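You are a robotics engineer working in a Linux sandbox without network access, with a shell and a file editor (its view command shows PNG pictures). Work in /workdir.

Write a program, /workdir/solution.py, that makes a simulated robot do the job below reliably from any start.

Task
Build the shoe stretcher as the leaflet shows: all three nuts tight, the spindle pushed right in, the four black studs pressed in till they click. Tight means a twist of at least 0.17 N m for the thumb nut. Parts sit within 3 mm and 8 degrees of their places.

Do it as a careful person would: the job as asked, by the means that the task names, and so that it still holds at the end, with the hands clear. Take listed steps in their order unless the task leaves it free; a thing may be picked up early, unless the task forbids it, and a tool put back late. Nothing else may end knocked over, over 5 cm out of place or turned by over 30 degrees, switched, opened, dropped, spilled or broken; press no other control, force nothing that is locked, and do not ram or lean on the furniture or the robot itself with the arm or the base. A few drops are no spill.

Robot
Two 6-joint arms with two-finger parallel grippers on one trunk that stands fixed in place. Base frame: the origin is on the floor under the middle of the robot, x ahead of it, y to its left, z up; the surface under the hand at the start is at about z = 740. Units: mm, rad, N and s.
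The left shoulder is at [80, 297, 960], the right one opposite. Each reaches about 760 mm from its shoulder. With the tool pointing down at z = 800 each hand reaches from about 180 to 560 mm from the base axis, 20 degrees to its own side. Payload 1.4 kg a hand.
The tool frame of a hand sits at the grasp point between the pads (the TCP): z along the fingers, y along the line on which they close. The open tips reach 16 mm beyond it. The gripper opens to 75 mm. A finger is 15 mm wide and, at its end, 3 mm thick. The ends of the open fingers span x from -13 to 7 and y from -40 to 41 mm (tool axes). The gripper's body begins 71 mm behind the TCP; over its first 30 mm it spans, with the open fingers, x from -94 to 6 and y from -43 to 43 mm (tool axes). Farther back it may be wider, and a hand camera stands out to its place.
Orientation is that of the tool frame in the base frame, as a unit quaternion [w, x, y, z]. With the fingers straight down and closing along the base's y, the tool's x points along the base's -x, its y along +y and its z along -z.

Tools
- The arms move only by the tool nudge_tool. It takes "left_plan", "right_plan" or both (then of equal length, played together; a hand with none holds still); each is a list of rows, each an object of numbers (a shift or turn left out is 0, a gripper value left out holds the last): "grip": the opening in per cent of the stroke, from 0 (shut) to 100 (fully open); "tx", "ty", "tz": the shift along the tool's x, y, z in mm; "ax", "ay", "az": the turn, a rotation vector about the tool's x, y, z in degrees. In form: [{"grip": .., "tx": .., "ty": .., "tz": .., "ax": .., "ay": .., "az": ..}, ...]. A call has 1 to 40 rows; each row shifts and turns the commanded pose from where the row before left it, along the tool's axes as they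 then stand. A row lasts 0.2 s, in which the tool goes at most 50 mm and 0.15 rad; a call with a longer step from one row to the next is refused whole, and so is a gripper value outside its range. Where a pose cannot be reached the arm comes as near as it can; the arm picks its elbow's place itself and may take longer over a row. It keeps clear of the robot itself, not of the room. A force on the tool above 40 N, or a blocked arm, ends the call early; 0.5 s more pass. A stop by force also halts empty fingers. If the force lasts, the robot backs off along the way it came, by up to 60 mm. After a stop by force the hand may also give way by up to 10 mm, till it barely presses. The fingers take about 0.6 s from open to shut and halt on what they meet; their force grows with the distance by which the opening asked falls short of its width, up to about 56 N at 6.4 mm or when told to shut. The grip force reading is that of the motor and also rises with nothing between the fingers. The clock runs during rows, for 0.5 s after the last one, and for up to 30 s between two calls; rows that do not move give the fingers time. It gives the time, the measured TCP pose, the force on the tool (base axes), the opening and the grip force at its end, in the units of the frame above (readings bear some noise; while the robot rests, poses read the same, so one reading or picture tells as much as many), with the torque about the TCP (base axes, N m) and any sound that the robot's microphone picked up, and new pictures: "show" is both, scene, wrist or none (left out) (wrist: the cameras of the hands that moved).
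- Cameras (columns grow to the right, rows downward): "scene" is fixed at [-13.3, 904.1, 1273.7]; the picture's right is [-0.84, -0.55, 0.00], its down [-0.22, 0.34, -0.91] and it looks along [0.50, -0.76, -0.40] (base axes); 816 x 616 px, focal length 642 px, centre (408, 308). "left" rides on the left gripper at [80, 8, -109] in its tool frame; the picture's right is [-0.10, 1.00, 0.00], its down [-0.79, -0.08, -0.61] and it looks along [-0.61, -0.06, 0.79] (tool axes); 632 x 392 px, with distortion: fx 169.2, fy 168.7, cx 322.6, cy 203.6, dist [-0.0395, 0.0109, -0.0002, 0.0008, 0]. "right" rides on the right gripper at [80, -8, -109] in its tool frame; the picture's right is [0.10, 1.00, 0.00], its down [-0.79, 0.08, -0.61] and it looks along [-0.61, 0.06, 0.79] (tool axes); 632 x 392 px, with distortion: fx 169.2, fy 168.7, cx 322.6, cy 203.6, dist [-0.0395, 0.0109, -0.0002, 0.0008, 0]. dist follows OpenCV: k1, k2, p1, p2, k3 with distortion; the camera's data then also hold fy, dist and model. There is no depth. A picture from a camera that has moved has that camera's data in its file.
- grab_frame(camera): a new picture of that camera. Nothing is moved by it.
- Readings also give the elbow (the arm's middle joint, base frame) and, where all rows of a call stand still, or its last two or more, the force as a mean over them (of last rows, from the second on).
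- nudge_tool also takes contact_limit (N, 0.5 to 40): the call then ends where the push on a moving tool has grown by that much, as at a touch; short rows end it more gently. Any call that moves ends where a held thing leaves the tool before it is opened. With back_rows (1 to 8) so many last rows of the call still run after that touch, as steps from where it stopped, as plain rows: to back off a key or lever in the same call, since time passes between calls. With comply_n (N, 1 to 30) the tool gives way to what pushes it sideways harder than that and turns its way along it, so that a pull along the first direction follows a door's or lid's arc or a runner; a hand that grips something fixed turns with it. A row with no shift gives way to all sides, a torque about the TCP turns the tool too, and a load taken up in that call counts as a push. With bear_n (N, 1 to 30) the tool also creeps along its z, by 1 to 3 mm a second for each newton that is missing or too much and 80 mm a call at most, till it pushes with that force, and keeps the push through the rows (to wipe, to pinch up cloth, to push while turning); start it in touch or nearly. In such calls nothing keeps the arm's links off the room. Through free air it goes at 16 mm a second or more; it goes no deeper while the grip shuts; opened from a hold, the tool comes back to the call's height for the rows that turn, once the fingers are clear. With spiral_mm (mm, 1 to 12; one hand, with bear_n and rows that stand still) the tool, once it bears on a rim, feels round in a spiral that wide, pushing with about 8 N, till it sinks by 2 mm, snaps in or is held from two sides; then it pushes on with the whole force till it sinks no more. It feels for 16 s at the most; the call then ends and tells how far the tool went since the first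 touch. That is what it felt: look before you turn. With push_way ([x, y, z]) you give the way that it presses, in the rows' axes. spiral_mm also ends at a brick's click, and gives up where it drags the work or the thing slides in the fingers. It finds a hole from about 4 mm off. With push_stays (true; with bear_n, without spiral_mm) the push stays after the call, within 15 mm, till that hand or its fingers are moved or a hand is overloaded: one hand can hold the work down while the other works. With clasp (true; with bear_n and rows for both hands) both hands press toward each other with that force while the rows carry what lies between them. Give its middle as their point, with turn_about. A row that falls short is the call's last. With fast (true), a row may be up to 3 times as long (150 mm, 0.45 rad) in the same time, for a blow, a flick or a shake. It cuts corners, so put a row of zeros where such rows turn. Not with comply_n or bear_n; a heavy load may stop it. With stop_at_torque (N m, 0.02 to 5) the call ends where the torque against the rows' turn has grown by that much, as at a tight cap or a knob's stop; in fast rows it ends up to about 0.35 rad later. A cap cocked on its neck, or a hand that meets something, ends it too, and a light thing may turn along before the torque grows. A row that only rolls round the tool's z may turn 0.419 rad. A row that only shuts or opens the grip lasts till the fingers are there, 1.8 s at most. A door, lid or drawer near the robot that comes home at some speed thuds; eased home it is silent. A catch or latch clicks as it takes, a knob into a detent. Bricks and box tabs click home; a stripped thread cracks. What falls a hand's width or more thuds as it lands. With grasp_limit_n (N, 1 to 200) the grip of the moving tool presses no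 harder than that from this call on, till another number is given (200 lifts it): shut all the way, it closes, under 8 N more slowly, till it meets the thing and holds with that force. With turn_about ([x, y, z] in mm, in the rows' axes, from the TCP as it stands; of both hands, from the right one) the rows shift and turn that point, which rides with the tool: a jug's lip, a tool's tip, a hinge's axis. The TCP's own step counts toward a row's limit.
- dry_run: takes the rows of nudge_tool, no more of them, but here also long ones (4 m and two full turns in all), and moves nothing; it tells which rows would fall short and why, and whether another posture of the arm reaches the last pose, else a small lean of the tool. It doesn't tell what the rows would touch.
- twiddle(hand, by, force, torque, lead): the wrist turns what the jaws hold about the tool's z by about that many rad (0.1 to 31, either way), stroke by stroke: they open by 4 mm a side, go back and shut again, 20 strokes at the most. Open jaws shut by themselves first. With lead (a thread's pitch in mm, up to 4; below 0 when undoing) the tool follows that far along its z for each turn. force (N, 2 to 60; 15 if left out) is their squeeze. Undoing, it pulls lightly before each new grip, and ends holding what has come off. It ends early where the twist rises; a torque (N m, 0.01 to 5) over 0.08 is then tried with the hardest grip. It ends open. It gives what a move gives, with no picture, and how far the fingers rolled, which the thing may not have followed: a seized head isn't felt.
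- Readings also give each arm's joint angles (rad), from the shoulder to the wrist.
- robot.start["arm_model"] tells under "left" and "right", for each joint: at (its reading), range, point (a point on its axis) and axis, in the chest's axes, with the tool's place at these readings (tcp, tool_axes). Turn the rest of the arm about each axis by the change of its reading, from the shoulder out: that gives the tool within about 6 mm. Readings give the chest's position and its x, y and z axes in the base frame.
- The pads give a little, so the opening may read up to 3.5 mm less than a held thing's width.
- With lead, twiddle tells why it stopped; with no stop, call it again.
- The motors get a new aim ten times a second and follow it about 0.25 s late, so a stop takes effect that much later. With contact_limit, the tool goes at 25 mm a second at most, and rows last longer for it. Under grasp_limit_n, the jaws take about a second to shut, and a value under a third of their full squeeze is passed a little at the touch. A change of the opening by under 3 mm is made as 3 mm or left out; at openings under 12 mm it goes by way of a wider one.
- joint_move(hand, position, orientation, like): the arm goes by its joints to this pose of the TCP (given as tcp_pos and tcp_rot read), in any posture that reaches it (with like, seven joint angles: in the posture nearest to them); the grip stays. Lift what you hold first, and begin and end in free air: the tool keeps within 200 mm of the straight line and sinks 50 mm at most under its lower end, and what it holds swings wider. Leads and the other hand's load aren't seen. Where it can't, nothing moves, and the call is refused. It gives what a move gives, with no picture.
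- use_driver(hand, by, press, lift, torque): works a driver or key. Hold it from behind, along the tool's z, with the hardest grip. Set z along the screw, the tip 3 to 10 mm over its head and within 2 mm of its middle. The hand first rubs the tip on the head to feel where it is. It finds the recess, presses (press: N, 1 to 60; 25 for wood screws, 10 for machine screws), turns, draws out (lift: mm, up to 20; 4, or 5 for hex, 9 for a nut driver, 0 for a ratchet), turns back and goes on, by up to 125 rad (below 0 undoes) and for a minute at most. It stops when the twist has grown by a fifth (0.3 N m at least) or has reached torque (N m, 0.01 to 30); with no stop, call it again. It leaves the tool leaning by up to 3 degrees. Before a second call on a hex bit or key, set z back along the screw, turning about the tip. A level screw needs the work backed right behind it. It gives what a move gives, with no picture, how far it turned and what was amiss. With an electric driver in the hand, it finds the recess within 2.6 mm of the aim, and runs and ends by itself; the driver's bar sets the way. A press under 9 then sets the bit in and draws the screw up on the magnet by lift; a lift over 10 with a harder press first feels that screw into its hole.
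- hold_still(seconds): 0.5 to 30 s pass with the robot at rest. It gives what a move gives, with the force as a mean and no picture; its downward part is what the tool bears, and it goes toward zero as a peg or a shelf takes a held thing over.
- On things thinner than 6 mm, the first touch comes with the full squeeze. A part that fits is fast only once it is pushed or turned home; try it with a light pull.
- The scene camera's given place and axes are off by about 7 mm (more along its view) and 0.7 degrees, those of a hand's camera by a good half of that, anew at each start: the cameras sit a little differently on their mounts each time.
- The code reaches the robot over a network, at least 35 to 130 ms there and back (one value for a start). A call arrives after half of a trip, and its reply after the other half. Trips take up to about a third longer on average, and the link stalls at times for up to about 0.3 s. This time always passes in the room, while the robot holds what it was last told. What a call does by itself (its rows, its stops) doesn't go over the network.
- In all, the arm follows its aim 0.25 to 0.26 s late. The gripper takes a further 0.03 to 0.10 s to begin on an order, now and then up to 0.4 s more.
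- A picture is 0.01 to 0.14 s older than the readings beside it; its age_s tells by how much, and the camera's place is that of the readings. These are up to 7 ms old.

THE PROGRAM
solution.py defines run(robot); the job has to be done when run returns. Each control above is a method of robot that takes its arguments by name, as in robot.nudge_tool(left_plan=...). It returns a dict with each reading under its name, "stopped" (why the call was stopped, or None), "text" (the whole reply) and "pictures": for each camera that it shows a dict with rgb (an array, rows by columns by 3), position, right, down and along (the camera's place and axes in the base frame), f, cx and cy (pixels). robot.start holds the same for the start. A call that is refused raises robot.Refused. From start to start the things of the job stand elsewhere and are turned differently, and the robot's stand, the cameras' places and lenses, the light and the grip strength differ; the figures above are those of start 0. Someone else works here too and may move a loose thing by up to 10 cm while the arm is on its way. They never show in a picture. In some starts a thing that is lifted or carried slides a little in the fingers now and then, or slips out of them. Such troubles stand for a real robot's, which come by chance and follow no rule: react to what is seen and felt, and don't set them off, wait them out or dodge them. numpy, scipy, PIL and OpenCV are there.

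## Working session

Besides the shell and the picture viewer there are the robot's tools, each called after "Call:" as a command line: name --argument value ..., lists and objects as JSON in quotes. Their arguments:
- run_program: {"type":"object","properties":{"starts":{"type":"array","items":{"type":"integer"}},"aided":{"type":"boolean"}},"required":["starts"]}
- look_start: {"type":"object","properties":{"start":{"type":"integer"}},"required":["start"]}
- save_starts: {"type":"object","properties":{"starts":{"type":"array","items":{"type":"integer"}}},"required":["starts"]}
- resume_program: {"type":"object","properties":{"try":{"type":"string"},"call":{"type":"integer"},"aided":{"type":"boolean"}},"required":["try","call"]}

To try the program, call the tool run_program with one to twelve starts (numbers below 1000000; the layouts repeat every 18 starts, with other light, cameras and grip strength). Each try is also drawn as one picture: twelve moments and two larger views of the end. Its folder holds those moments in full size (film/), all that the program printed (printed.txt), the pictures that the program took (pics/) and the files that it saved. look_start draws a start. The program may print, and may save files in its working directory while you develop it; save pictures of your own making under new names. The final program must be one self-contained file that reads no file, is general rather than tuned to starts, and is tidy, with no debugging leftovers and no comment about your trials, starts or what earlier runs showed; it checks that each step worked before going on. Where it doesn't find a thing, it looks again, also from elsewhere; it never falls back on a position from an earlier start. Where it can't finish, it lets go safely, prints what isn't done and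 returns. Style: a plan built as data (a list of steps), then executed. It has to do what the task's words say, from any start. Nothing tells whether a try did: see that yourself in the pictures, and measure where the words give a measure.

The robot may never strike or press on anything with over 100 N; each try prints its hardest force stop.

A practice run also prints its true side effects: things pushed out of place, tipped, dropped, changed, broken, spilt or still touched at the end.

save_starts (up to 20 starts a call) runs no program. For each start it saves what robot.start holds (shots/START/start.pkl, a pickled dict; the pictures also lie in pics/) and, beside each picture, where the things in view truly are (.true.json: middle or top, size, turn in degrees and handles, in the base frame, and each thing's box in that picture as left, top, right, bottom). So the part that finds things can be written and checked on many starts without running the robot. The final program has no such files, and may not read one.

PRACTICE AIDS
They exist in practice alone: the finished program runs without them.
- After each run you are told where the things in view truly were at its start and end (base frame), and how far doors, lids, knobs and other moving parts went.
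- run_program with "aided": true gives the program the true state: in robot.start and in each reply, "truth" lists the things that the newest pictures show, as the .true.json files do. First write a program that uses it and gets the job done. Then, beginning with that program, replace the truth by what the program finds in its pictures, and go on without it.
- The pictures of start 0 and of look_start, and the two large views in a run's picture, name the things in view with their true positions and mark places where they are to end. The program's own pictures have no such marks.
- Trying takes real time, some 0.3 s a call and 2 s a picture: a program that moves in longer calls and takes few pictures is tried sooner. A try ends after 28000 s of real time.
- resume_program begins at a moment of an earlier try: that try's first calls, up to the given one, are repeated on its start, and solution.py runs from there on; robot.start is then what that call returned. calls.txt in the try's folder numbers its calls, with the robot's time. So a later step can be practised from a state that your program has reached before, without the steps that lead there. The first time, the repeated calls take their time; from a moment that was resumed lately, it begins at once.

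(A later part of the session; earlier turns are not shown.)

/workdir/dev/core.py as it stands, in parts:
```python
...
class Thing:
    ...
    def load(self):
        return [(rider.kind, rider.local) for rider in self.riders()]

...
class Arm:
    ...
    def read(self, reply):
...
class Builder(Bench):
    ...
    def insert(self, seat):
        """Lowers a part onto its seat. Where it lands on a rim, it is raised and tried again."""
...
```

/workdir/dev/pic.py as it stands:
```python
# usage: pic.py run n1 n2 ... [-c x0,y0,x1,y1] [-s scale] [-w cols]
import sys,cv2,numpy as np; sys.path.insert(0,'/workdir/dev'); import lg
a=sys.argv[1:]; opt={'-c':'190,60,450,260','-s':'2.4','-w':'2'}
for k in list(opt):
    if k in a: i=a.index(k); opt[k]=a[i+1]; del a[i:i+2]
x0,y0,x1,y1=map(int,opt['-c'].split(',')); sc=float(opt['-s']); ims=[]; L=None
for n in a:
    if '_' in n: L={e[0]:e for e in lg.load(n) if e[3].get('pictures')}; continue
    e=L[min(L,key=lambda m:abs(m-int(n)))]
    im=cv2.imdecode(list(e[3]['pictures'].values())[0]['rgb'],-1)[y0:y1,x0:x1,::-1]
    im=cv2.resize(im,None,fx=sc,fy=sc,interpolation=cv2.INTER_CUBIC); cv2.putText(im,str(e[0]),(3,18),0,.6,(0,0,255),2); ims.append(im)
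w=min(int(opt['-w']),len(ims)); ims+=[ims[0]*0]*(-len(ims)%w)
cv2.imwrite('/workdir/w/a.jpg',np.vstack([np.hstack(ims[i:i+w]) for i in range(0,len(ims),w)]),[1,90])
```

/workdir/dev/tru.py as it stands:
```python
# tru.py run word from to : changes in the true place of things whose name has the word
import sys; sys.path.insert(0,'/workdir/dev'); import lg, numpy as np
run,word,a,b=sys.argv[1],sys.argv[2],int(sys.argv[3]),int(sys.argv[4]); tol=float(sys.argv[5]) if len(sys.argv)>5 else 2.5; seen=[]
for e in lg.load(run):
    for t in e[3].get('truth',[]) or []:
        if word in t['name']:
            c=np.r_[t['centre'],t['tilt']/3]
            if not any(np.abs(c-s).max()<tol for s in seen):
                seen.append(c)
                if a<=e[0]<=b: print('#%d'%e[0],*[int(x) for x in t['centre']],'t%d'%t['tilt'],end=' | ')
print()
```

View /workdir/w/a.jpg

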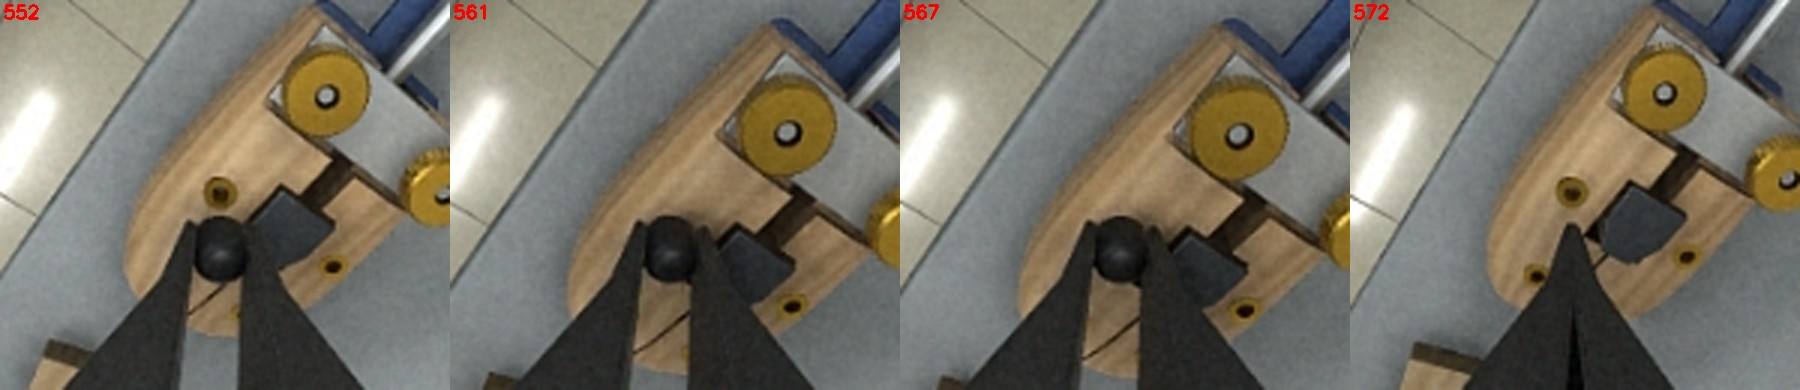

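```bash
cd /workdir; export OMP_NUM_THREADS=1 OPENBLAS_NUM_THREADS=1; cat > dev/fyaw.py <<'E'
import sys; sys.path.insert(0,'/workdir/dev'); import lg,re
for run in sys.argv[1:]:
    L=lg.load(run); steps={int(m[1]):m[2] for m in re.finditer(r'=== #(\d+) t\d+ cpu\d+ (.*)',open(f'/workdir/runs/{run}/trace.txt').read())}
    last=None; out=[]
    for n,name,k,r in L:
        t=[t for t in r.get('truth') or [] if t['name']=='stretcher frame']
        if t:
            p=(*t[0]['centre'][:2],t[0]['yaw'])
            if not last or max(abs(a-b) for a,b in zip(p,last))>=3: out.append('#%d %d,%d,%d'%(n,*p)); last=p
        if n in steps: out.append('['+' '.join(steps[n].split()[1:4]).replace('the ','')+']')
    print(run,' '.join(out))
E
python dev/fyaw.py 023_start33 023_start22 023_start28 023_start34 023_start31; sed -n '/=== .*tighten the right nut 0/,/=== .*nut 1/p' runs/023_start33/trace.txt | cut -c1-140 | tail -22
```

```text
023_start33 #0 243,-5,91 [over table] [frame 0] #55 239,1,91 #58 267,20,-84 #59 312,11,-88 #61 315,13,-88 [right toe] [left toe] [wedge 0] [bearing 0] [heel block] [link plate] [right nut] #307 323,20,-89 #309 334,31,-93 #311 338,29,-92 #313 351,20,-89 #314 356,13,-86 #316 360,3,-84 #317 361,-1,-83 #318 358,-16,-78 #319 356,-20,-76 [right nut] #364 340,-27,-69 [left nut] #437 337,-30,-67 #448 336,-32,-64 #458 338,-32,-60 [heel nut] [spindle in]
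023_start22 #0 455,-56,-8 [over table] [frame 0] #22 450,-54,-9 #25 323,3,-91 [right toe] [left toe] [wedge 0] [bearing 0] [heel block] [link plate] #210 324,0,-91 [right nut] #262 321,-1,-90 #281 315,-3,-87 #291 315,0,-81 [left nut] #354 312,-3,-80 #363 313,-3,-75 [heel nut] #431 310,-4,-75 [spindle in]
023_start28 #0 500,65,56 [over table] [frame 0] #22 496,69,56 #25 408,48,-90 [right toe] [left toe] [wedge 0] [bearing 0] [heel block] [link plate] [right nut] #264 405,48,-91 #279 401,47,-89 #288 401,49,-84 [left nut] #372 398,46,-78 [heel nut] #415 398,49,-79 #441 397,52,-79 [spindle in] [rear stud] [rear stud] [front stud] [front stud]
023_start34 #0 459,90,93 [over table] [frame 0] #22 449,95,93 #25 372,77,-81 #26 408,69,-81 [right toe] [left toe] [wedge 0] [bearing 0] [heel block] [link plate] #208 410,66,-81 [right nut] #245 410,68,-84 #251 409,69,-88 #268 405,67,-86 #296 403,66,-83 [left nut] #369 408,68,-87 #381 404,69,-83 #383 407,73,-92 #390 405,70,-88 [heel nut] #458 406,72,-91 [spindle in] [rear stud] [rear stud] [front stud] [front stud]
023_start31 #0 379,-18,-122 [over table] [frame 0] #22 376,-15,-122 #25 375,21,-90 [right toe] [left toe] [wedge 0] [bearing 0] [heel block] [link plate] [right nut] #292 372,19,-90 #307 369,17,-88 #317 369,20,-83 #319 373,14,-96 [left nut] #384 371,11,-97 #404 369,8,-96 #405 369,9,-93 [heel nut] #454 370,12,-96 [spindle in] [rear stud] [rear stud] [front stud] [front stud]
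#291     F[ 1. -0. 10.] Mz-0.02 w21.6 lag[0. 0. 0.] off [-0.3 -0.1  1.2] yaw148
#292 nudge_tool right hand out of reach, approached as far as the arm can: row 1 (row 1: the arm would meet the robot's body; short by 7.0 m
#292     F[ 1.  0. 11.] Mz0.00 w21.6 lag[0. 0. 0.] off [-0.3 -0.1  1.2] yaw148
#293 nudge_tool right hand out of reach, approached as far as the arm can: row 1 (row 1: the arm would meet the robot's body; short by 15.0 
#293     F[-1.  1. 10.] Mz-0.04 w21.6 lag[0. 0. 0.] off [-0.3 -0.1  1.2] yaw148
#294 nudge_tool right hand out of reach, approached as far as the arm can: row 1 (row 1: the arm would meet the robot's body; short by 9.0 m
#294     F[ 1.  1. 10.] Mz0.02 w21.6 lag[0. 0. 0.] off [-0.3 -0.1  1.2] yaw148
#295     F[ 1.  3. 24.] Mz0.02 w21.6 lag[-12.2 -11.  -24.6] off [-0.3 -0.1  1.2] yaw101
#296     F[ 2.  4. 25.] Mz0.04 w21.6 lag[ -8.4  -9.8 -24.3] off [-0.3 -0.1  1.2] yaw85
#297     F[ 1.  3. 23.] Mz0.07 w21.6 lag[ -5.6  -8.8 -24. ] off [-0.3 -0.1  1.2] yaw68
#298     F[ 2.  2. 24.] Mz0.06 w21.6 lag[ -2.8  -9.3 -23.8] off [-0.3 -0.1  1.2] yaw52
#299     F[ 2.  5. 23.] Mz0.03 w21.6 lag[ -1.2 -11.5 -23.9] off [-0.3 -0.1  1.2] yaw36
#300     F[ 3.  3. 24.] Mz0.06 w21.6 lag[ -0.3 -14.5 -23.9] off [-0.3 -0.1  1.2] yaw19
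#301     F[ 4.  3. 24.] Mz0.03 w21.6 lag[ -0.3 -18.  -23.9] off [-0.3 -0.1  1.2] yaw4
#302     F[ 4.  2. 23.] Mz0.06 w21.6 lag[ -0.4 -22.7 -24.2] off [-0.3 -0.1  1.2] yaw-12
#303     F[ 2.  3. 23.] Mz0.09 w21.6 lag[ -3.  -26.5 -24.7] off [-0.3 -0.1  1.2] yaw-28
#304     F[ 1.  2. 24.] Mz0.05 w21.6 lag[ -7.  -30.7 -25. ] off [-0.3 -0.1  1.2] yaw-44
#305     F[-0. -0.  8.] Mz0.00 w21.6 lag[4.8 0.5 6. ] off [-0.3 -0.1  1.2] yaw-43
#308  look r frame:T0.61 nut:T0.84
#311 nudge_tool stopped in row 15 (right hand): the torque grew by the amount asked; the commanded pose is now the measured one
#321 SETBACK the fingers are not round the nut
=== #321 t514 cpu61 tighten the right nut 1
```

```bash
cd /workdir; export OMP_NUM_THREADS=1 OPENBLAS_NUM_THREADS=1; grep -E "site" runs/023_start33/trace.txt; sed -n '/=== .*tighten the right nut 0/,/=== .*nut 1/p' runs/023_start33/trace.txt | cut -c1-260 | grep -vE "^#[0-9]+     F" | head -30; for s in 25 26 28 29 30 31 33 34 22 35; do echo $s $(grep -c "meet the robot" runs/023_start$s/trace.txt) $(grep -c "out of reach" runs/023_start$s/trace.txt); done; grep -h "out of reach" runs/02[23]_start*/trace.txt | cut -c1-250 | sed -E 's/approached as far as the arm can//' | awk 'NR%4==0' | head -20; python - <<'E'
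import sys; sys.path.insert(0,'/workdir/dev'); import lg,numpy as np
L=lg.load('023_start33')
for n,name,k,r in L:
    if n in (289,290,291,292,293): print(n,name,r['right_tcp_pos'],r['right_joint angles'],r['right_elbow'],[l for l in r['text'].split('\n') if 'reach' in l])
E
```

```text
#17  site [310.  10. 740.] y-90
=== #243 t378 cpu49 tighten the right nut 0
#243 plan nut [ 299. -195.  740.] y6 right [ 299. -195.  760.] z[-0.  0. -1.] yaw6 skew0 w23 o47
#247  look r nut:T0.80
#247  observe ['nut'] False nut0.81 nut0.60 nut0.60
#249  look r nut:T0.82
#251  grasped nut F[ 1. -0.  1.] Mz0.02 w21.6 lag[-1.  -1.1 -0.6] off [0.5 0.5 1.1]
#253  look r nut:T0.89 (dz-0 tilt1/0)
#256  look r frame:T0.65 nut:T0.75 (dz-1 tilt0/1)
#258  look r frame:T0.68 nut:T0.61 (dz-1 tilt0/1)
#263  look r frame:T0.71
#263  choose nut True 0.79 moved [-0.1  0.1  0.   0.1  0.1 -0.1]
#263  left nut True [0.  0.1 5.9] frame [308.  11. 740.] y-90
#266  look r frame:T0.70 nut:T0.80
#277  look r frame:T0.68 nut:T0.86
#288  look r frame:T0.73 nut:T0.83
#290 nudge_tool right hand out of reach, approached as far as the arm can: row 7 (row 7: the arm would meet the robot's body; short by 8.0 mm and 0.017 rad)
#291 nudge_tool right hand out of reach, approached as far as the arm can: row 1 (row 1: the arm would meet the robot's body; short by 6.0 mm and 0.052 rad)
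#292 nudge_tool right hand out of reach, approached as far as the arm can: row 1 (row 1: the arm would meet the robot's body; short by 7.0 mm and 0.017 rad)
#293 nudge_tool right hand out of reach, approached as far as the arm can: row 1 (row 1: the arm would meet the robot's body; short by 15.0 mm and 0.105 rad)
#294 nudge_tool right hand out of reach, approached as far as the arm can: row 1 (row 1: the arm would meet the robot's body; short by 9.0 mm and 0.14 rad)
#308  look r frame:T0.61 nut:T0.84
#311 nudge_tool stopped in row 15 (right hand): the torque grew by the amount asked; the commanded pose is now the measured one
#321 SETBACK the fingers are not round the nut
=== #321 t514 cpu61 tighten the right nut 1
25 0 2
26 0 0
28 0 0
29 0 0
30 0 0
31 0 0
33 5 5
34 0 0
22 0 0
35 0 0
#61 nudge_tool right hand out of reach, : row 1 (row 1: the arm can't take that pose from this posture; short by 15.0 mm and 0.0 rad)
#132 nudge_tool right hand out of reach, : row 2 (row 2: joint 4 at its end (1 is at the shoulder); short by 6.0 mm and 0.017 rad)
#59 nudge_tool right hand out of reach, : row 5 (row 5: the arm would meet the robot's body; short by 25.0 mm and 0.0 rad)
#69 nudge_tool right hand out of reach, : row 5 (row 5: the arm would meet the robot's body; short by 23.0 mm and 0.0 rad)
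#79 nudge_tool right hand out of reach, : row 5 (row 5: the arm would meet the robot's body; short by 24.0 mm and 0.0 rad)
#89 nudge_tool right hand out of reach, : row 5 (row 5: the arm would meet the robot's body; short by 23.0 mm and 0.0 rad)
#99 nudge_tool right hand out of reach, : row 6 (row 6: the arm would meet the robot's body; short by 24.0 mm and 0.0 rad)
#109 nudge_tool right hand out of reach, : row 5 (row 5: the arm would meet the robot's body; short by 24.0 mm and 0.0 rad)
#117 nudge_tool right hand out of reach, : row 5 (row 5: the arm would meet the robot's body; short by 23.0 mm and 0.0 rad)
#129 nudge_tool right hand out of reach, : row 6 (row 6: the arm would meet the robot's body; short by 22.0 mm and 0.0 rad)
#137 nudge_tool right hand out of reach, : row 5 (row 5: the arm would meet the robot's body; short by 24.0 mm and 0.0 rad)
#147 nudge_tool right hand out of reach, : row 5 (row 5: the arm would meet the robot's body; short by 22.0 mm and 0.0 rad)
#48 nudge_tool right hand out of reach, : row 1 (row 1: joint 4 at its end (1 is at the shoulder); short by 18.0 mm and 0.0 rad)
#291 nudge_tool right hand out of reach, : row 1 (row 1: the arm would meet the robot's body; short by 6.0 mm and 0.052 rad)
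289 nudge_tool [280.9, 3.1, 803.2] [1.045, 0.506, 0.0, 1.929, 0.637, 1.541, -1.649] [133.9, -171.8, 1190.9] []
290 nudge_tool [278.4, 3.6, 801.4] [1.047, 0.506, 0.0, 1.936, 0.63, 1.532, -1.649] [133.9, -171.8, 1190.9] ["right hand out of reach, approached as far as the arm can: row 7 (row 7: the arm would meet the robot's body; short by 8.0 mm and 0.017 rad)"]
291 nudge_tool [278.6, 3.1, 800.9] [1.045, 0.515, 0.0, 1.922, 0.637, 1.531, -1.59] [135.0, -170.0, 1189.9] ["right hand out of reach, approached as far as the arm can: row 1 (row 1: the arm would meet the robot's body; short by 6.0 mm and 0.052 rad)"]
292 nudge_tool [278.3, 3.3, 800.9] [1.047, 0.515, 0.0, 1.922, 0.637, 1.531, -1.59] [135.0, -170.0, 1189.9] ["right hand out of reach, approached as far as the arm can: row 1 (row 1: the arm would meet the robot's body; short by 7.0 mm and 0.017 rad)"]
293 nudge_tool [278.3, 3.3, 800.9] [1.047, 0.515, 0.0, 1.922, 0.637, 1.531, -1.59] [135.0, -170.0, 1189.9] ["right hand out of reach, approached as far as the arm can: row 1 (row 1: the arm would meet the robot's body; short by 15.0 mm and 0.105 rad)"]
```

```bash
cd /workdir; export OMP_NUM_THREADS=1 OPENBLAS_NUM_THREADS=1; sed -n '/=== .*fit the bearing 0/,/=== .*bearing 3/p' runs/023_start25/trace.txt | cut -c1-220;  sed -n '/=== .*fit the left toe block 0/,/=== .*block 4/p' runs/023_start30/trace.txt | cut -c1-200; python dev/tru.py 023_start30 "left toe" 0 114; python dev/pic.py 023_start25 122 124 128 023_start30 52 54 61 -c 120,0,520,300 -s 1.1 -w 3
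```

```text
=== #119 t190 cpu36 fit the bearing 0
#119 plan bearing [755. 207. 740.] y159 left [747. 209. 761.] z[ 0.8 -0.2 -0.6] yaw-36 skew10 w20 o70
#122  look l bearing:T0.65
#122  observe ['bearing', 'nut'] False nut0.00 nut0.00 nut0.00 beari0.79
#123 nudge_tool stops so far: 1, the hardest at 40 N | stopped in row 6 (left hand): the force on the tool passed its limit at 40 N (the readings are from after the stop); the commanded pose is now the measured one
#124  look l bearing:T0.89
#124 SETBACK the bearing has been moved
=== #124 t204 cpu38 fit the bearing 1
#125 nudge_tool stops so far: 1, the hardest at 40 N
#126 nudge_tool stops so far: 1, the hardest at 40 N
#126 plan bearing [774. 203. 740.] y160 left [763. 205. 774.] z[ 0.8 -0.2 -0.6] yaw-50 skew20 w20 o70
#127 joint_move stops so far: 1, the hardest at 40 N
#128 nudge_tool stops so far: 1, the hardest at 40 N
#129  look l bearing:F0.00
#129  observe ['bearing', 'nut'] False nut0.00 nut0.00 nut0.00 beari0.00
#129  LOST bearing [774. 203. 740.] y160
#130 nudge_tool stops so far: 1, the hardest at 40 N
#131  observe ['bearing', 'nut'] False nut0.00 nut0.00 nut0.00
#131  observe ['bearing'] True 
#132 nudge_tool stops so far: 1, the hardest at 40 N
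#133  observe ['bearing', 'nut'] False nut0.67 nut0.00 nut0.63 beari0.00
#133 plan bearing [756. 207. 740.] y167 left [746. 209. 763.] z[ 0.8 -0.1 -0.6] yaw-28 skew10 w20 o70
#134 nudge_tool stops so far: 1, the hardest at 40 N
#135  look l bearing:F0.49
#135  observe ['bearing', 'nut'] False nut0.00 nut0.00 nut0.00 beari0.49
#135  LOST bearing [756. 207. 740.] y167
#136 nudge_tool stops so far: 1, the hardest at 40 N
#137  observe ['bearing', 'nut'] False nut0.00 nut0.00 nut0.00
#137  observe ['bearing'] True beari0.00
#137 SETBACK there is no way to bring the bearing
=== #137 t224 cpu45 fit the bearing 2
#138 nudge_tool stops so far: 1, the hardest at 40 N
#139 nudge_tool stops so far: 1, the hardest at 40 N
#139 SETBACK there is no way to bring the bearing
=== #139 t229 cpu47 fit the bearing 3
=== #49 t80 cpu21 fit the left toe block 0
#49 plan left toe [ 724. -349.  740.] y-108 right [ 710. -372.  763.] z[ 0.7  0.3 -0.6] yaw42 skew43 w41 o75
#52  look r left toe:T0.79
#52  observe ['heel', 'left toe'] False heel0.00 left 0.80
#54  look r left toe:T0.73
#56 SETBACK the fingers did not close properly on the left toe
=== #56 t96 cpu28 fit the left toe block 1
#58 plan left toe [ 724. -349.  740.] y-108 right [ 710. -373.  763.] z[ 0.7  0.3 -0.6] yaw42 skew43 w41 o75
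#61  look r left toe:T0.75
#63  look r left toe:T0.74
#65 SETBACK the fingers did not close properly on the left toe
=== #65 t110 cpu34 fit the left toe block 2
#67 plan left toe [ 727. -351.  740.] y-108 right [ 713. -375.  763.] z[ 0.7  0.3 -0.6] yaw42 skew43 w41 o75
#70  look r left toe:T0.74
#72  look r left toe:T0.73
#74 SETBACK the fingers did not close properly on the left toe
=== #74 t128 cpu42 fit the left toe block 3
#76 plan left toe [ 729. -354.  740.] y-106 right [ 715. -378.  763.] z[ 0.7  0.3 -0.6] yaw43 skew43 w41 o75
#79  look r left toe:T0.75
#81  look r left toe:T0.75
#83 SETBACK the fingers did not close properly on the left toe
=== #83 t144 cpu51 fit the left toe block 4
#0 731 -337 758 t0 | #56 735 -340 759 t2 | #74 739 -344 758 t0 | #83 742 -345 759 t0 | #101 819 -319 758 t0 | 
```

View /workdir/w/a.jpg

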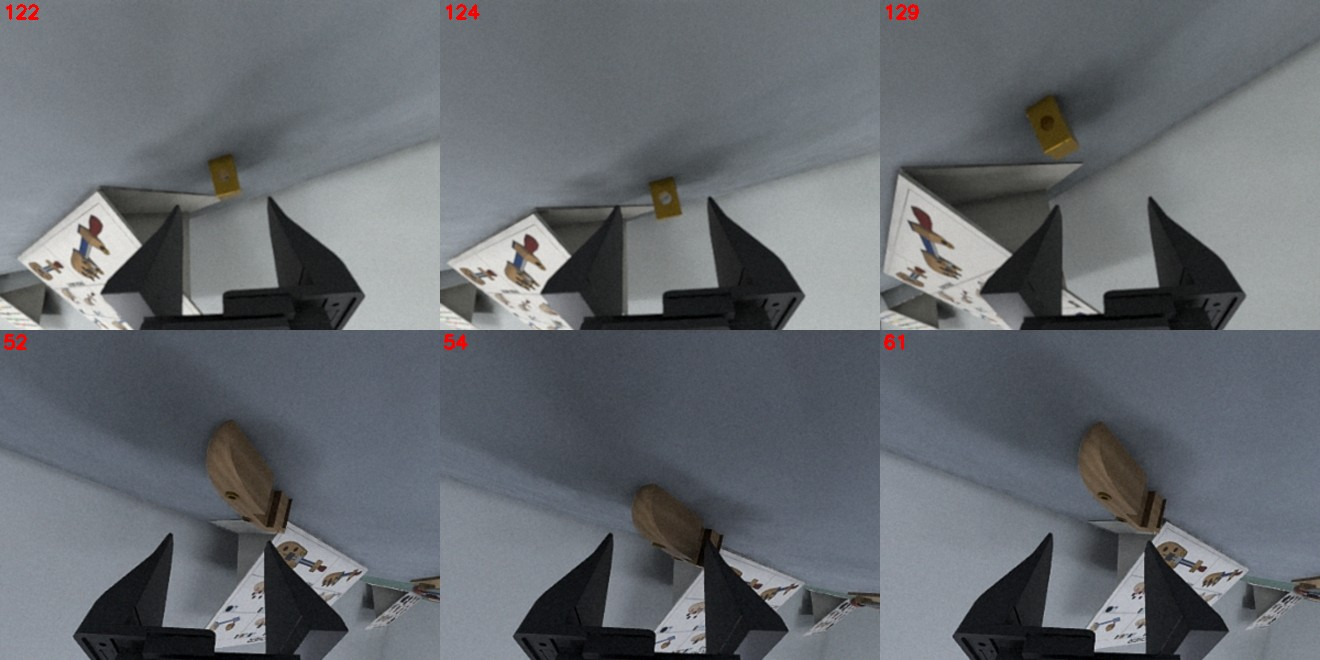

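```bash
cd /workdir; wc -l src/*.py
```

```text
## ctx7: tap (closed fingertips) for wedge/bearing/link/stud; watcher hand for spindle; starts 1000-1999 in the dev hook = drop tests; dev/plan2.py = planner test for fallen parts
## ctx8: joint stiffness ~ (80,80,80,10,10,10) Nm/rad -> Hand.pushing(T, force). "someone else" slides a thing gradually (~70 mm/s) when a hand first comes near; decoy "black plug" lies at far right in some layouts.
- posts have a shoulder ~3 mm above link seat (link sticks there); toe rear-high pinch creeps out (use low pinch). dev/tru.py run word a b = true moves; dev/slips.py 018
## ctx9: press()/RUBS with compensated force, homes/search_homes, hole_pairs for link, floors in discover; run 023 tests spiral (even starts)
     6 src/build.py
   100 src/exp.py
   162 src/hook.py
    21 src/lab.py
    88 src/lab2.py
   111 src/p0_head.py
   276 src/p1_shapes.py
    46 src/p2_arm.py
   303 src/p3_see.py
   356 src/p4_world.py
    64 src/p5_site.py
   211 src/p6_plan.py
   146 src/p7_hand.py
   322 src/p8_job.py
   377 src/p9_build.py
    12 src/surv.py
  2601 total
```

```bash
cd /workdir/src; cat p9_build.py
```

```text
# ---------------------------------------------------------------- building

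@dataclass
class Seat:
    """A part's place in the frame's axes, and heights above it: where the part first meets the work, where the
    fingers let go, and where it then rests. The seat moves with the toe blocks named as its guides. A pocket has
    a corner, given as a direction, into which the part is slid. A part that is hidden in its seat is tapped down;
    one that clicks is pressed until it does."""
    kind: str
    place: np.ndarray
    entry: float
    release: float = 0.0
    rest: float = 0.0
    pivot: tuple = (0, 0, 0)
    guides: tuple = ()
    corner: tuple = None
    tapped: bool = False
    clicks: bool = False
    way_out: tuple = (0, 0, 1)


TOE_PLACES = {"left toe": shift(80, 22, 4), "right toe": shift(80, -22, 4)}
PECKS = [(r * np.cos(2.4 * k), r * np.sin(2.4 * k), 0.8 * r * np.sin(1.7 * k)) for k in range(25) for r in [0.35 * k ** 0.5]]
BORE_PECKS = (0, 0, 2.5, -2.5, 5, -5, 1.2, -1.2)
PRESSES = [(0, 0, -newtons) for newtons in (15, 21, 27)]
RUBS = [(x, y, -4) for x, y in ((2.5, 0), (-2.5, 0), (0, 2.5), (0, -2.5), (0, 0))]
FINGERTIP, NUT_GRIP, NUT_OPENING, NUT_PRESS = 16, 20.5, 32, -16 * Z
TIGHT, SLIPPING = 0.31, 0.23


class Builder(Bench):
    """The operations that put the stretcher together."""

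    def spot(self, seat):
        frame, place = self.frame(), seat.place.copy()
        guided = [t.local @ inverse(TOE_PLACES[t.kind]) @ place for t in frame.riders() if t.kind in seat.guides]
        place[:2, 3] = np.mean(guided or [place], axis=0)[:2, 3]
        return frame.pose() @ place

    def offset(self, thing, seat):
        """How far a thing's pivot is from where it is to end, in the frame's axes."""
        return carry(inverse(self.spot(seat)), carry(thing.pose(), seat.pivot)) - seat.pivot

    def homes(self):
        yield from super().homes()
        if self.seat and self.world.named("frame"):
            seat = self.seat
            heights = np.arange(seat.rest, seat.entry + 2, max(3, seat.entry / 18))
            yield seat.kind, self.frame(), [self.spot(seat) @ shift(*np.multiply(seat.way_out, h)) for h in heights]

    def occupant(self, seat):
        self.seat = seat
        self.complete()
        return next((t for t in self.frame().riders() if t.kind == seat.kind and norm(self.offset(t, seat)[1:2]) < 5
                     and (t.kind == "spindle" or norm(self.offset(t, seat)[:2]) < 5)), None)

    def sight(self, hand, *things):
        """Sees how the frame and the hand's load now lie."""
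        frame = self.frame()
        seen = hand.look(frame, *filter(None, [*things, hand.load]))
        if seen[0] is False and frame.score < 0.35:
            self.world.lose(frame)
            raise Trouble("the frame has been moved")

    def bring_to(self, seat, stations):
        """Gives the hand that holds a part for this seat, and the turn of the part that it is to keep."""
        twins = SHAPES[seat.kind].twins()
        hand, goal = self.bring(lambda: self.nearest(seat.kind, self.spot(seat)[:3, 3]),
                                lambda: [[self.spot(seat) @ T @ twin for T in stations] for twin in twins])
        return hand, min(twins, key=lambda twin: gap_between(self.spot(seat) @ twin, goal[0])[1])

    def press(self, hand, seat, tool, forces):
        """Pushes at a tool pose with these forces, given in the frame's axes, or until a click; then eases off."""
        for force in forces:
            hand.go([tool], 5, force=self.spot(seat)[:3, :3] @ force)
            if seat.clicks and self.world.clicked:
                break
        height = hand.pose()[2, 3]
        hand.go([tool], 10)
        return height - tool[2, 3]

    def insert(self, seat):
        """Lowers a part onto its seat. Where it lands on a rim, it is raised and tried again."""
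        hand, twin = self.bring_to(seat, [shift(z=seat.release), shift(z=seat.entry)])
        thing, drift, height = hand.load, np.zeros(3), seat.entry
        lowest = seat.release - (1 if seat.release > seat.rest else 5)

        def tool(height, aside=shift()):
            return self.spot(seat) @ shift(*height * Z - drift) @ aside @ twin @ inverse(thing.local)

        def go(pace, *tools, force=(0, 0, 0)):
            if not hand.go(tools, pace, force=self.spot(seat)[:3, :3] @ force):
                raise Trouble(f"the hand cannot follow with the {seat.kind}")
            return self.offset(thing, seat)

        def look():
            self.frame().unsettle(self.frame().play(1, 1.5))
            self.sight(hand)
            return self.offset(thing, seat)[2]

        self.move(hand, tool(height + 16))
        self.sight(hand)
        go(4, tool(height + 6))
        self.sight(hand)
        drift += 0.75 * (self.offset(thing, seat) - (height + 6) * Z)
        for attempt, (x, y, yaw) in enumerate(PECKS):
            aim, aside = height - 7, shift(x, y) @ spin(Z, yaw, seat.pivot)
            if attempt % 6 == 5:
                go(5, tool(height + 8))
                hand.reset_aim()
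                self.sight(hand)
            if seat.corner and height > seat.entry - 3:
                way = unit(seat.corner) * (1, (-1) ** attempt, 1)
                lean, square = spin(np.cross(Z, way), 7), spin(Z, yaw)
                back = shift(*-4.5 * way) @ lean @ square
                go(4, tool(height + 8), tool(height + 6, back), tool(height - 3, back))
                go(3, tool(height - 2, lean @ square), tool(height - 4, square), force=2.2 * way - Z)
                go(4, tool(aim))
                height = look()
            else:
                *landed, height = go(5, *[tool(height + 8), tool(height + 5, aside)][:2 * attempt], tool(aim, aside))
                drift[:2] += 0.3 * (np.array(landed) - (x, y)) * (height > aim + 4.5)
            if seat.clicks and height < seat.entry - 1 + attempt / 2:
                self.press(hand, seat, tool(1, aside), PRESSES)
                if self.world.clicked or look() < 2.5:
                    return hand, twin
                height = seat.entry
                continue
            while height < max(aim + 4.5, seat.release + 2.5) and aim > lowest:
                aim = max(min(height - 16, aim - 4), lowest)
                height = go(5, tool(aim))[2]
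            if height < seat.release + 2.5:
                return hand, twin
        raise Trouble(f"the {seat.kind} did not go in")

    def leave(self, hand, seat, twin):
        """Lets go of a part in its seat; True if it is seen to be right down."""
        thing, frame = hand.load, self.frame()
        self.let_go(hand, 8)
        thing.place(self.spot(seat) @ shift(z=seat.rest) @ twin, scatter(0.7, 0.7), frame)
        frame.unsettle(frame.play(1, 1))
        if seat.tapped:
            return seat.clicks and self.world.clicked
        self.sight(hand)
        poses = [self.spot(seat) @ shift(z=height) @ twin for height in np.arange(seat.rest, seat.entry + 2, 3)]
        if not self.world.choose(hand, hand.view, thing, poses, scatter(1, 0.6)):
            self.world.lose(thing)
            raise Trouble(f"the {seat.kind} is not on its seat")
        return self.offset(thing, seat)[2] < seat.rest + 2

    def tap(self, seat):
        """Presses on a part in its seat with the closed fingertips; True if it is then right down."""
        thing = self.occupant(seat)
        top, terrain = thing.shape.vertices[:, 2].max() + FINGERTIP, self.terrain(thing)

        def tool(yaw, height):
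            return tool_pose(carry(self.spot(seat), Z * (top + height)), yaw)

        def cost(hand, yaw):
            reach = reach_cost(hand, np.array([tool(yaw, -15), tool(yaw, 30)])).max()
            turn = gap_between(hand.pose(), tool(yaw, 0))[1] / 90
            return reach + turn + min(terrain.cost(0, tool(yaw, 1), 0), 5) + hand.parked + self.whim(1)[0]

        hand, yaw = min(itertools.product(self.hands, range(0, 360, 15)), key=lambda option: cost(*option))
        self.move(hand, tool(yaw, self.offset(thing, seat)[2] + 14), 0)
        self.sight(hand)
        hand.ease(tool(yaw, seat.rest - 9), 4)
        height = carry(inverse(self.spot(seat)), hand.pose()[:3, 3])[2] - top
        if height > -5.5:
            height += self.press(hand, seat, tool(yaw, height), PRESSES if seat.clicks else RUBS)
        hand.go([tool(yaw, height + 3), tool(yaw, height + 30)], 10)
        self.frame().unsettle(self.frame().play(1, 2))
        if height < -5.5:
            self.world.lose(thing)
            raise Trouble(f"the {seat.kind} is not on its seat")
        down = height < seat.rest + 2.3
        thing.local = shift(z=(not down) * (height - self.offset(thing, seat)[2])) @ thing.local
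        return self.world.clicked if seat.clicks else down

    def fit(self, seat):
        """Puts a part on its seat. One that is there but cannot be pressed down is taken off and put on anew."""
        self.world.clicked &= self.setbacks > 0
        thing = self.occupant(seat)
        if not self.frame().riders() and not self.at_site():
            self.lay_frame()
        if thing and (seat.clicks and self.world.clicked or self.tap(seat)):
            return
        if thing:
            thing.place(thing.pose(), scatter(1, 1))
        hand, twin = self.insert(seat)
        if not self.leave(hand, seat, twin) and not self.tap(seat):
            raise Trouble(f"the {seat.kind} did not go right down")

    def stroke_for(self, seat):
        """The hand that can turn a nut farthest at one go, and the tool's yaws along that stroke."""
        centre, options = carry(self.spot(seat), Z * NUT_GRIP), []
        for hand, span in itertools.product(self.hands, (200, 160, 120, 80)):
            bearing = np.arctan2(*(centre - arm_base(hand.side))[1::-1]) / DEG
            for middle in (0, 60, -60):
                yaws = bearing + middle + np.linspace(span / 2, -span / 2, span // 20 + 1)
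                cost = reach_cost(hand, np.array([tool_pose(centre + Z * z, yaw) for yaw in yaws for z in (-15, 30)]))
                options.append((cost.mean() - span / 40 + 0.5 * hand.parked, len(options), hand, yaws))
        cost, _, hand, yaws = min(options)
        if np.isinf(cost):
            raise Trouble("a nut is out of reach")
        return hand, yaws

    def tighten(self, seat):
        """Spins a nut down stroke by stroke, and tightens it while pressing the frame onto the table."""
        self.fit(seat)
        nut, (hand, yaws) = self.occupant(seat), self.stroke_for(seat)

        def tool(yaw, lower=0.0):
            return tool_pose(carry(self.spot(seat), Z * (height + NUT_GRIP - lower)), yaw)

        height = self.offset(nut, seat)[2]
        self.move(hand, tool(yaws[0], -25), NUT_OPENING)
        for _ in range(round(7 * 360 / np.ptp(yaws))):
            hand.reset_aim()
            self.frame().unsettle(self.frame().play(1.5, 1.5))
            nut.unsettle(scatter(0.1, (0.1, 0.1, 0.3)))
            self.sight(hand, nut)
            height = max(self.offset(nut, seat)[2], 0)
            hand.go([tool(yaws[0])], 6)
            free_strokes = int((height - 0.7) * 360 / np.ptp(yaws))
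            for _ in range(np.clip(free_strokes, 1, 4)):
                if free_strokes > 0:
                    hand.drive([hand.aim] + [hand.reading_for(tool(yaw, 1.5)) for yaw in yaws[1:]], 60, 0, fast=True)
                elif self.bear_and_turn(hand, tool, yaws):
                    return self.let_go(hand, 10)
                if abs(hand.opening + 1 - PINCHES["nut"][0].width) > 4:
                    raise Trouble("the fingers are not round the nut")
                sunk = min(np.ptp(yaws) / 360, height)
                nut.local, height = shift(z=-sunk) @ nut.local, height - sunk
                hand.drive([hand.aim] + [hand.reading_for(tool(yaw, -1)) for yaw in yaws[-2::-1]], 60, NUT_OPENING, fast=True)
        raise Trouble("a nut did not get tight")

    @staticmethod
    def bear_and_turn(hand, tool, yaws):
        """One stroke under pressure, in small steps once it meets resistance; True if the nut is tight."""
        hand.drive([hand.aim, hand.reading_for(tool(yaws[0], 1), NUT_PRESS)], 8, 0)
        hand.go([tool(yaw, 1) for yaw in yaws[1:]], 30, force=NUT_PRESS, stop_at_torque=0.1)
        yaw, twists = (yaw_of(hand.pose() @ DOWN) - yaws.mean() + 180) % 360 - 180 + yaws.mean(), [0, 0, hand.torque[2]]
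        if yaw > yaws[-1] + 5:
            hand.go([tool(yaw, 1)], 8, force=NUT_PRESS)
        while not (tight := twists[-1] >= TIGHT or min(twists[-3:]) >= SLIPPING) and yaw > yaws[-1] + 5:
            yaw = max(yaw - (16 if twists[-1] < 0.12 else 8), yaws[-1])
            hand.go([tool(yaw, 1)], 20, force=NUT_PRESS)
            twists.append(hand.torque[2])
        hand.drive([hand.reading_for(tool(yaw + 2.5, 1), NUT_PRESS), hand.reading_for(tool(yaw + 2.5))], 8)
        return tight

    def watcher(self, hand):
        """Takes the free hand to where it sees the frame's toe end, and gives it."""
        for other, T in self.viewpoints(carry(self.frame().pose(), (150, 0, 0)), 1):
            other.travel(T, self.terrain(), 75)
            return other
        return hand

    def watch(self, watcher):
        """Follows the frame, which the work may have pushed about."""
        frame = self.frame()
        frame.unsettle(frame.play(1, 4))
        if watcher.look(frame) == [False]:
            self.world.track(watcher, watcher.view, frame, (20, 40))

    def feed(self, hand, watcher, seat, twin, depths):
        """Pushes the spindle along its bore to these distances from home. Where it catches and pushes the frame
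        away, its tip is swept up and down a little aside. True if it got to all of them."""
        spindle, side = hand.load, 0

        def push(*stations):
            hand.go([self.spot(seat) @ shift(depth, side, up) @ twin @ inverse(spindle.local) for depth, up in stations], 8)
            self.watch(watcher)
            return self.offset(spindle, seat)[0]

        for depth in depths:
            for attempt, side in enumerate(np.add(side, BORE_PECKS)):
                sweep = [(depth - 20, 0), (depth - 5, -2), (depth - 4, 7), (depth - 2, -7), (depth - 1, 4)]
                if push(*sweep * (attempt > 0), (depth, 0)) > depth - 6.5:
                    break
            else:
                push((depth - 25, 0))
                return False
        return True

    def push_spindle(self, seat):
        """Feeds the spindle through the heel by its rod, then pushes it home by its handle."""
        if not self.occupant(seat):
            hand, twin = self.bring_to(seat, [shift(-195), shift(-88)])
            spindle = hand.load
            self.move(hand, self.spot(seat) @ shift(-195, 0, 20) @ twin @ inverse(spindle.local))
            watcher = self.watcher(hand)
            self.watch(watcher)
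            hand.go([self.spot(seat) @ shift(-195, 0, up) @ twin @ inverse(spindle.local) for up in (12, 0)], 5)
            self.sight(hand)
            if not self.feed(hand, watcher, seat, twin, (-171, -88)) and self.offset(spindle, seat)[0] < -175:
                raise Trouble("the spindle did not go into the heel block")
            self.let_go(hand, 20)
            spindle.place(spindle.pose(), scatter(1, 1), self.frame())
        spindle = self.occupant(seat)
        spindle.local = spindle.shape.alike(spindle.local, np.eye(4))
        grips = grips_on("spindle", [HANDLE])
        hand, grip, opening = Routes(self, spindle, [[spindle.pose(), self.spot(seat)]],
                                     grips[np.abs(grips.tool[:, 2, 1]) < 0.1]).first()
        self.move(hand, self.above(hand, spindle.pose() @ grip.tool), opening)
        self.sight(hand, spindle)
        self.grasp(hand, spindle, grip)
        hand.look(self.frame(), spindle)
        watcher = self.watcher(hand)
        self.watch(watcher)
        if self.feed(hand, watcher, seat, np.eye(4), [depth for depth in (-45, -3) if depth > self.offset(spindle, seat)[0]]):
            hand.drive([shift(*self.spot(seat)[:3, 0] * 12) @ hand.aim], 3)
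        self.let_go(hand, 14)
        spindle.place(self.spot(seat) @ shift(min(self.offset(spindle, seat)[0], 0)), scatter(0.5, (2, 0.5, 0.5)), self.frame())
        self.frame().unsettle(self.frame().play(2, 5))
        self.sight(hand, spindle)
        if self.offset(spindle, seat)[0] < -2:
            raise Trouble("the spindle is not right in")


# ---------------------------------------------------------------- the plan

def toe_seat(kind, side):
    return Seat(kind, TOE_PLACES[kind], 47, pivot=(TOE_HOLE[0], side * TOE_HOLE[1], 0))


def nut_seat(x, y, z):
    return Seat("nut", shift(x, y, z), 12, 6, 6)


def stud_seat(toe, side, x, y, z):
    return Seat("stud", TOE_PLACES[toe] @ shift(x, side * y, z - 6), 6, 1.5, guides=(toe,), tapped=True, clicks=True)


TOES = {"right toe": -1, "left toe": 1}
PLAN = [
    ("look over the table", Builder.survey),
    ("lay the frame", Builder.lay_frame),
    *((f"fit the {toe} block", Builder.fit, toe_seat(toe, side)) for toe, side in TOES.items()),
    ("fit the wedge", Builder.fit, Seat("wedge", shift(71, 0, 4), 36, 10, guides=tuple(TOES), corner=(-1, 1, 0), tapped=True)),
    ("fit the bearing", Builder.fit, Seat("bearing", shift(27.3, 0, 4), 31, 13, guides=tuple(TOES), corner=(1, 2, 0), tapped=True)),
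    ("fit the heel block", Builder.fit, Seat("heel", shift(-92.1, 0, 4), 46, pivot=(2.1, 13.5, 0))),
    ("fit the link plate", Builder.fit, Seat("link", shift(27, 0, 35), 16, 10, tapped=True)),
    ("tighten the right nut", Builder.tighten, nut_seat(27, -24, 39)),
    ("tighten the left nut", Builder.tighten, nut_seat(27, 24, 39)),
    ("tighten the heel nut", Builder.tighten, nut_seat(-90, 13.5, 38)),
    ("push the spindle in", Builder.push_spindle, Seat("spindle", shift(-48, 0, 18.3), 170, way_out=(-1, 0, 0))),
    *((f"press the {row} stud into the {toe} block", Builder.fit, stud_seat(toe, side, *socket))
      for row, socket in zip(("rear", "front"), TOE_SOCKETS) for toe, side in TOES.items()),
]
ATTEMPTS = 8


def carry_out(builder, name, operation, *details):
    """Does one step, beginning it again after each setback. True when it is done."""
    for builder.setbacks in range(ATTEMPTS):
        try:
            if builder.setbacks:
                builder.recover()
            operation(builder, *details)
            print(f"Done: {name}.")
            return True
        except Trouble as trouble:
            print(f"Setback ({name}): {trouble}.")
    return False


def run(robot):
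    builder = Builder(robot)
    for number, step in enumerate(PLAN):
        if not carry_out(builder, *step):
            print("Not done:", "; ".join(name for name, *_ in PLAN[number:]))
            break
    builder.withdraw()
```

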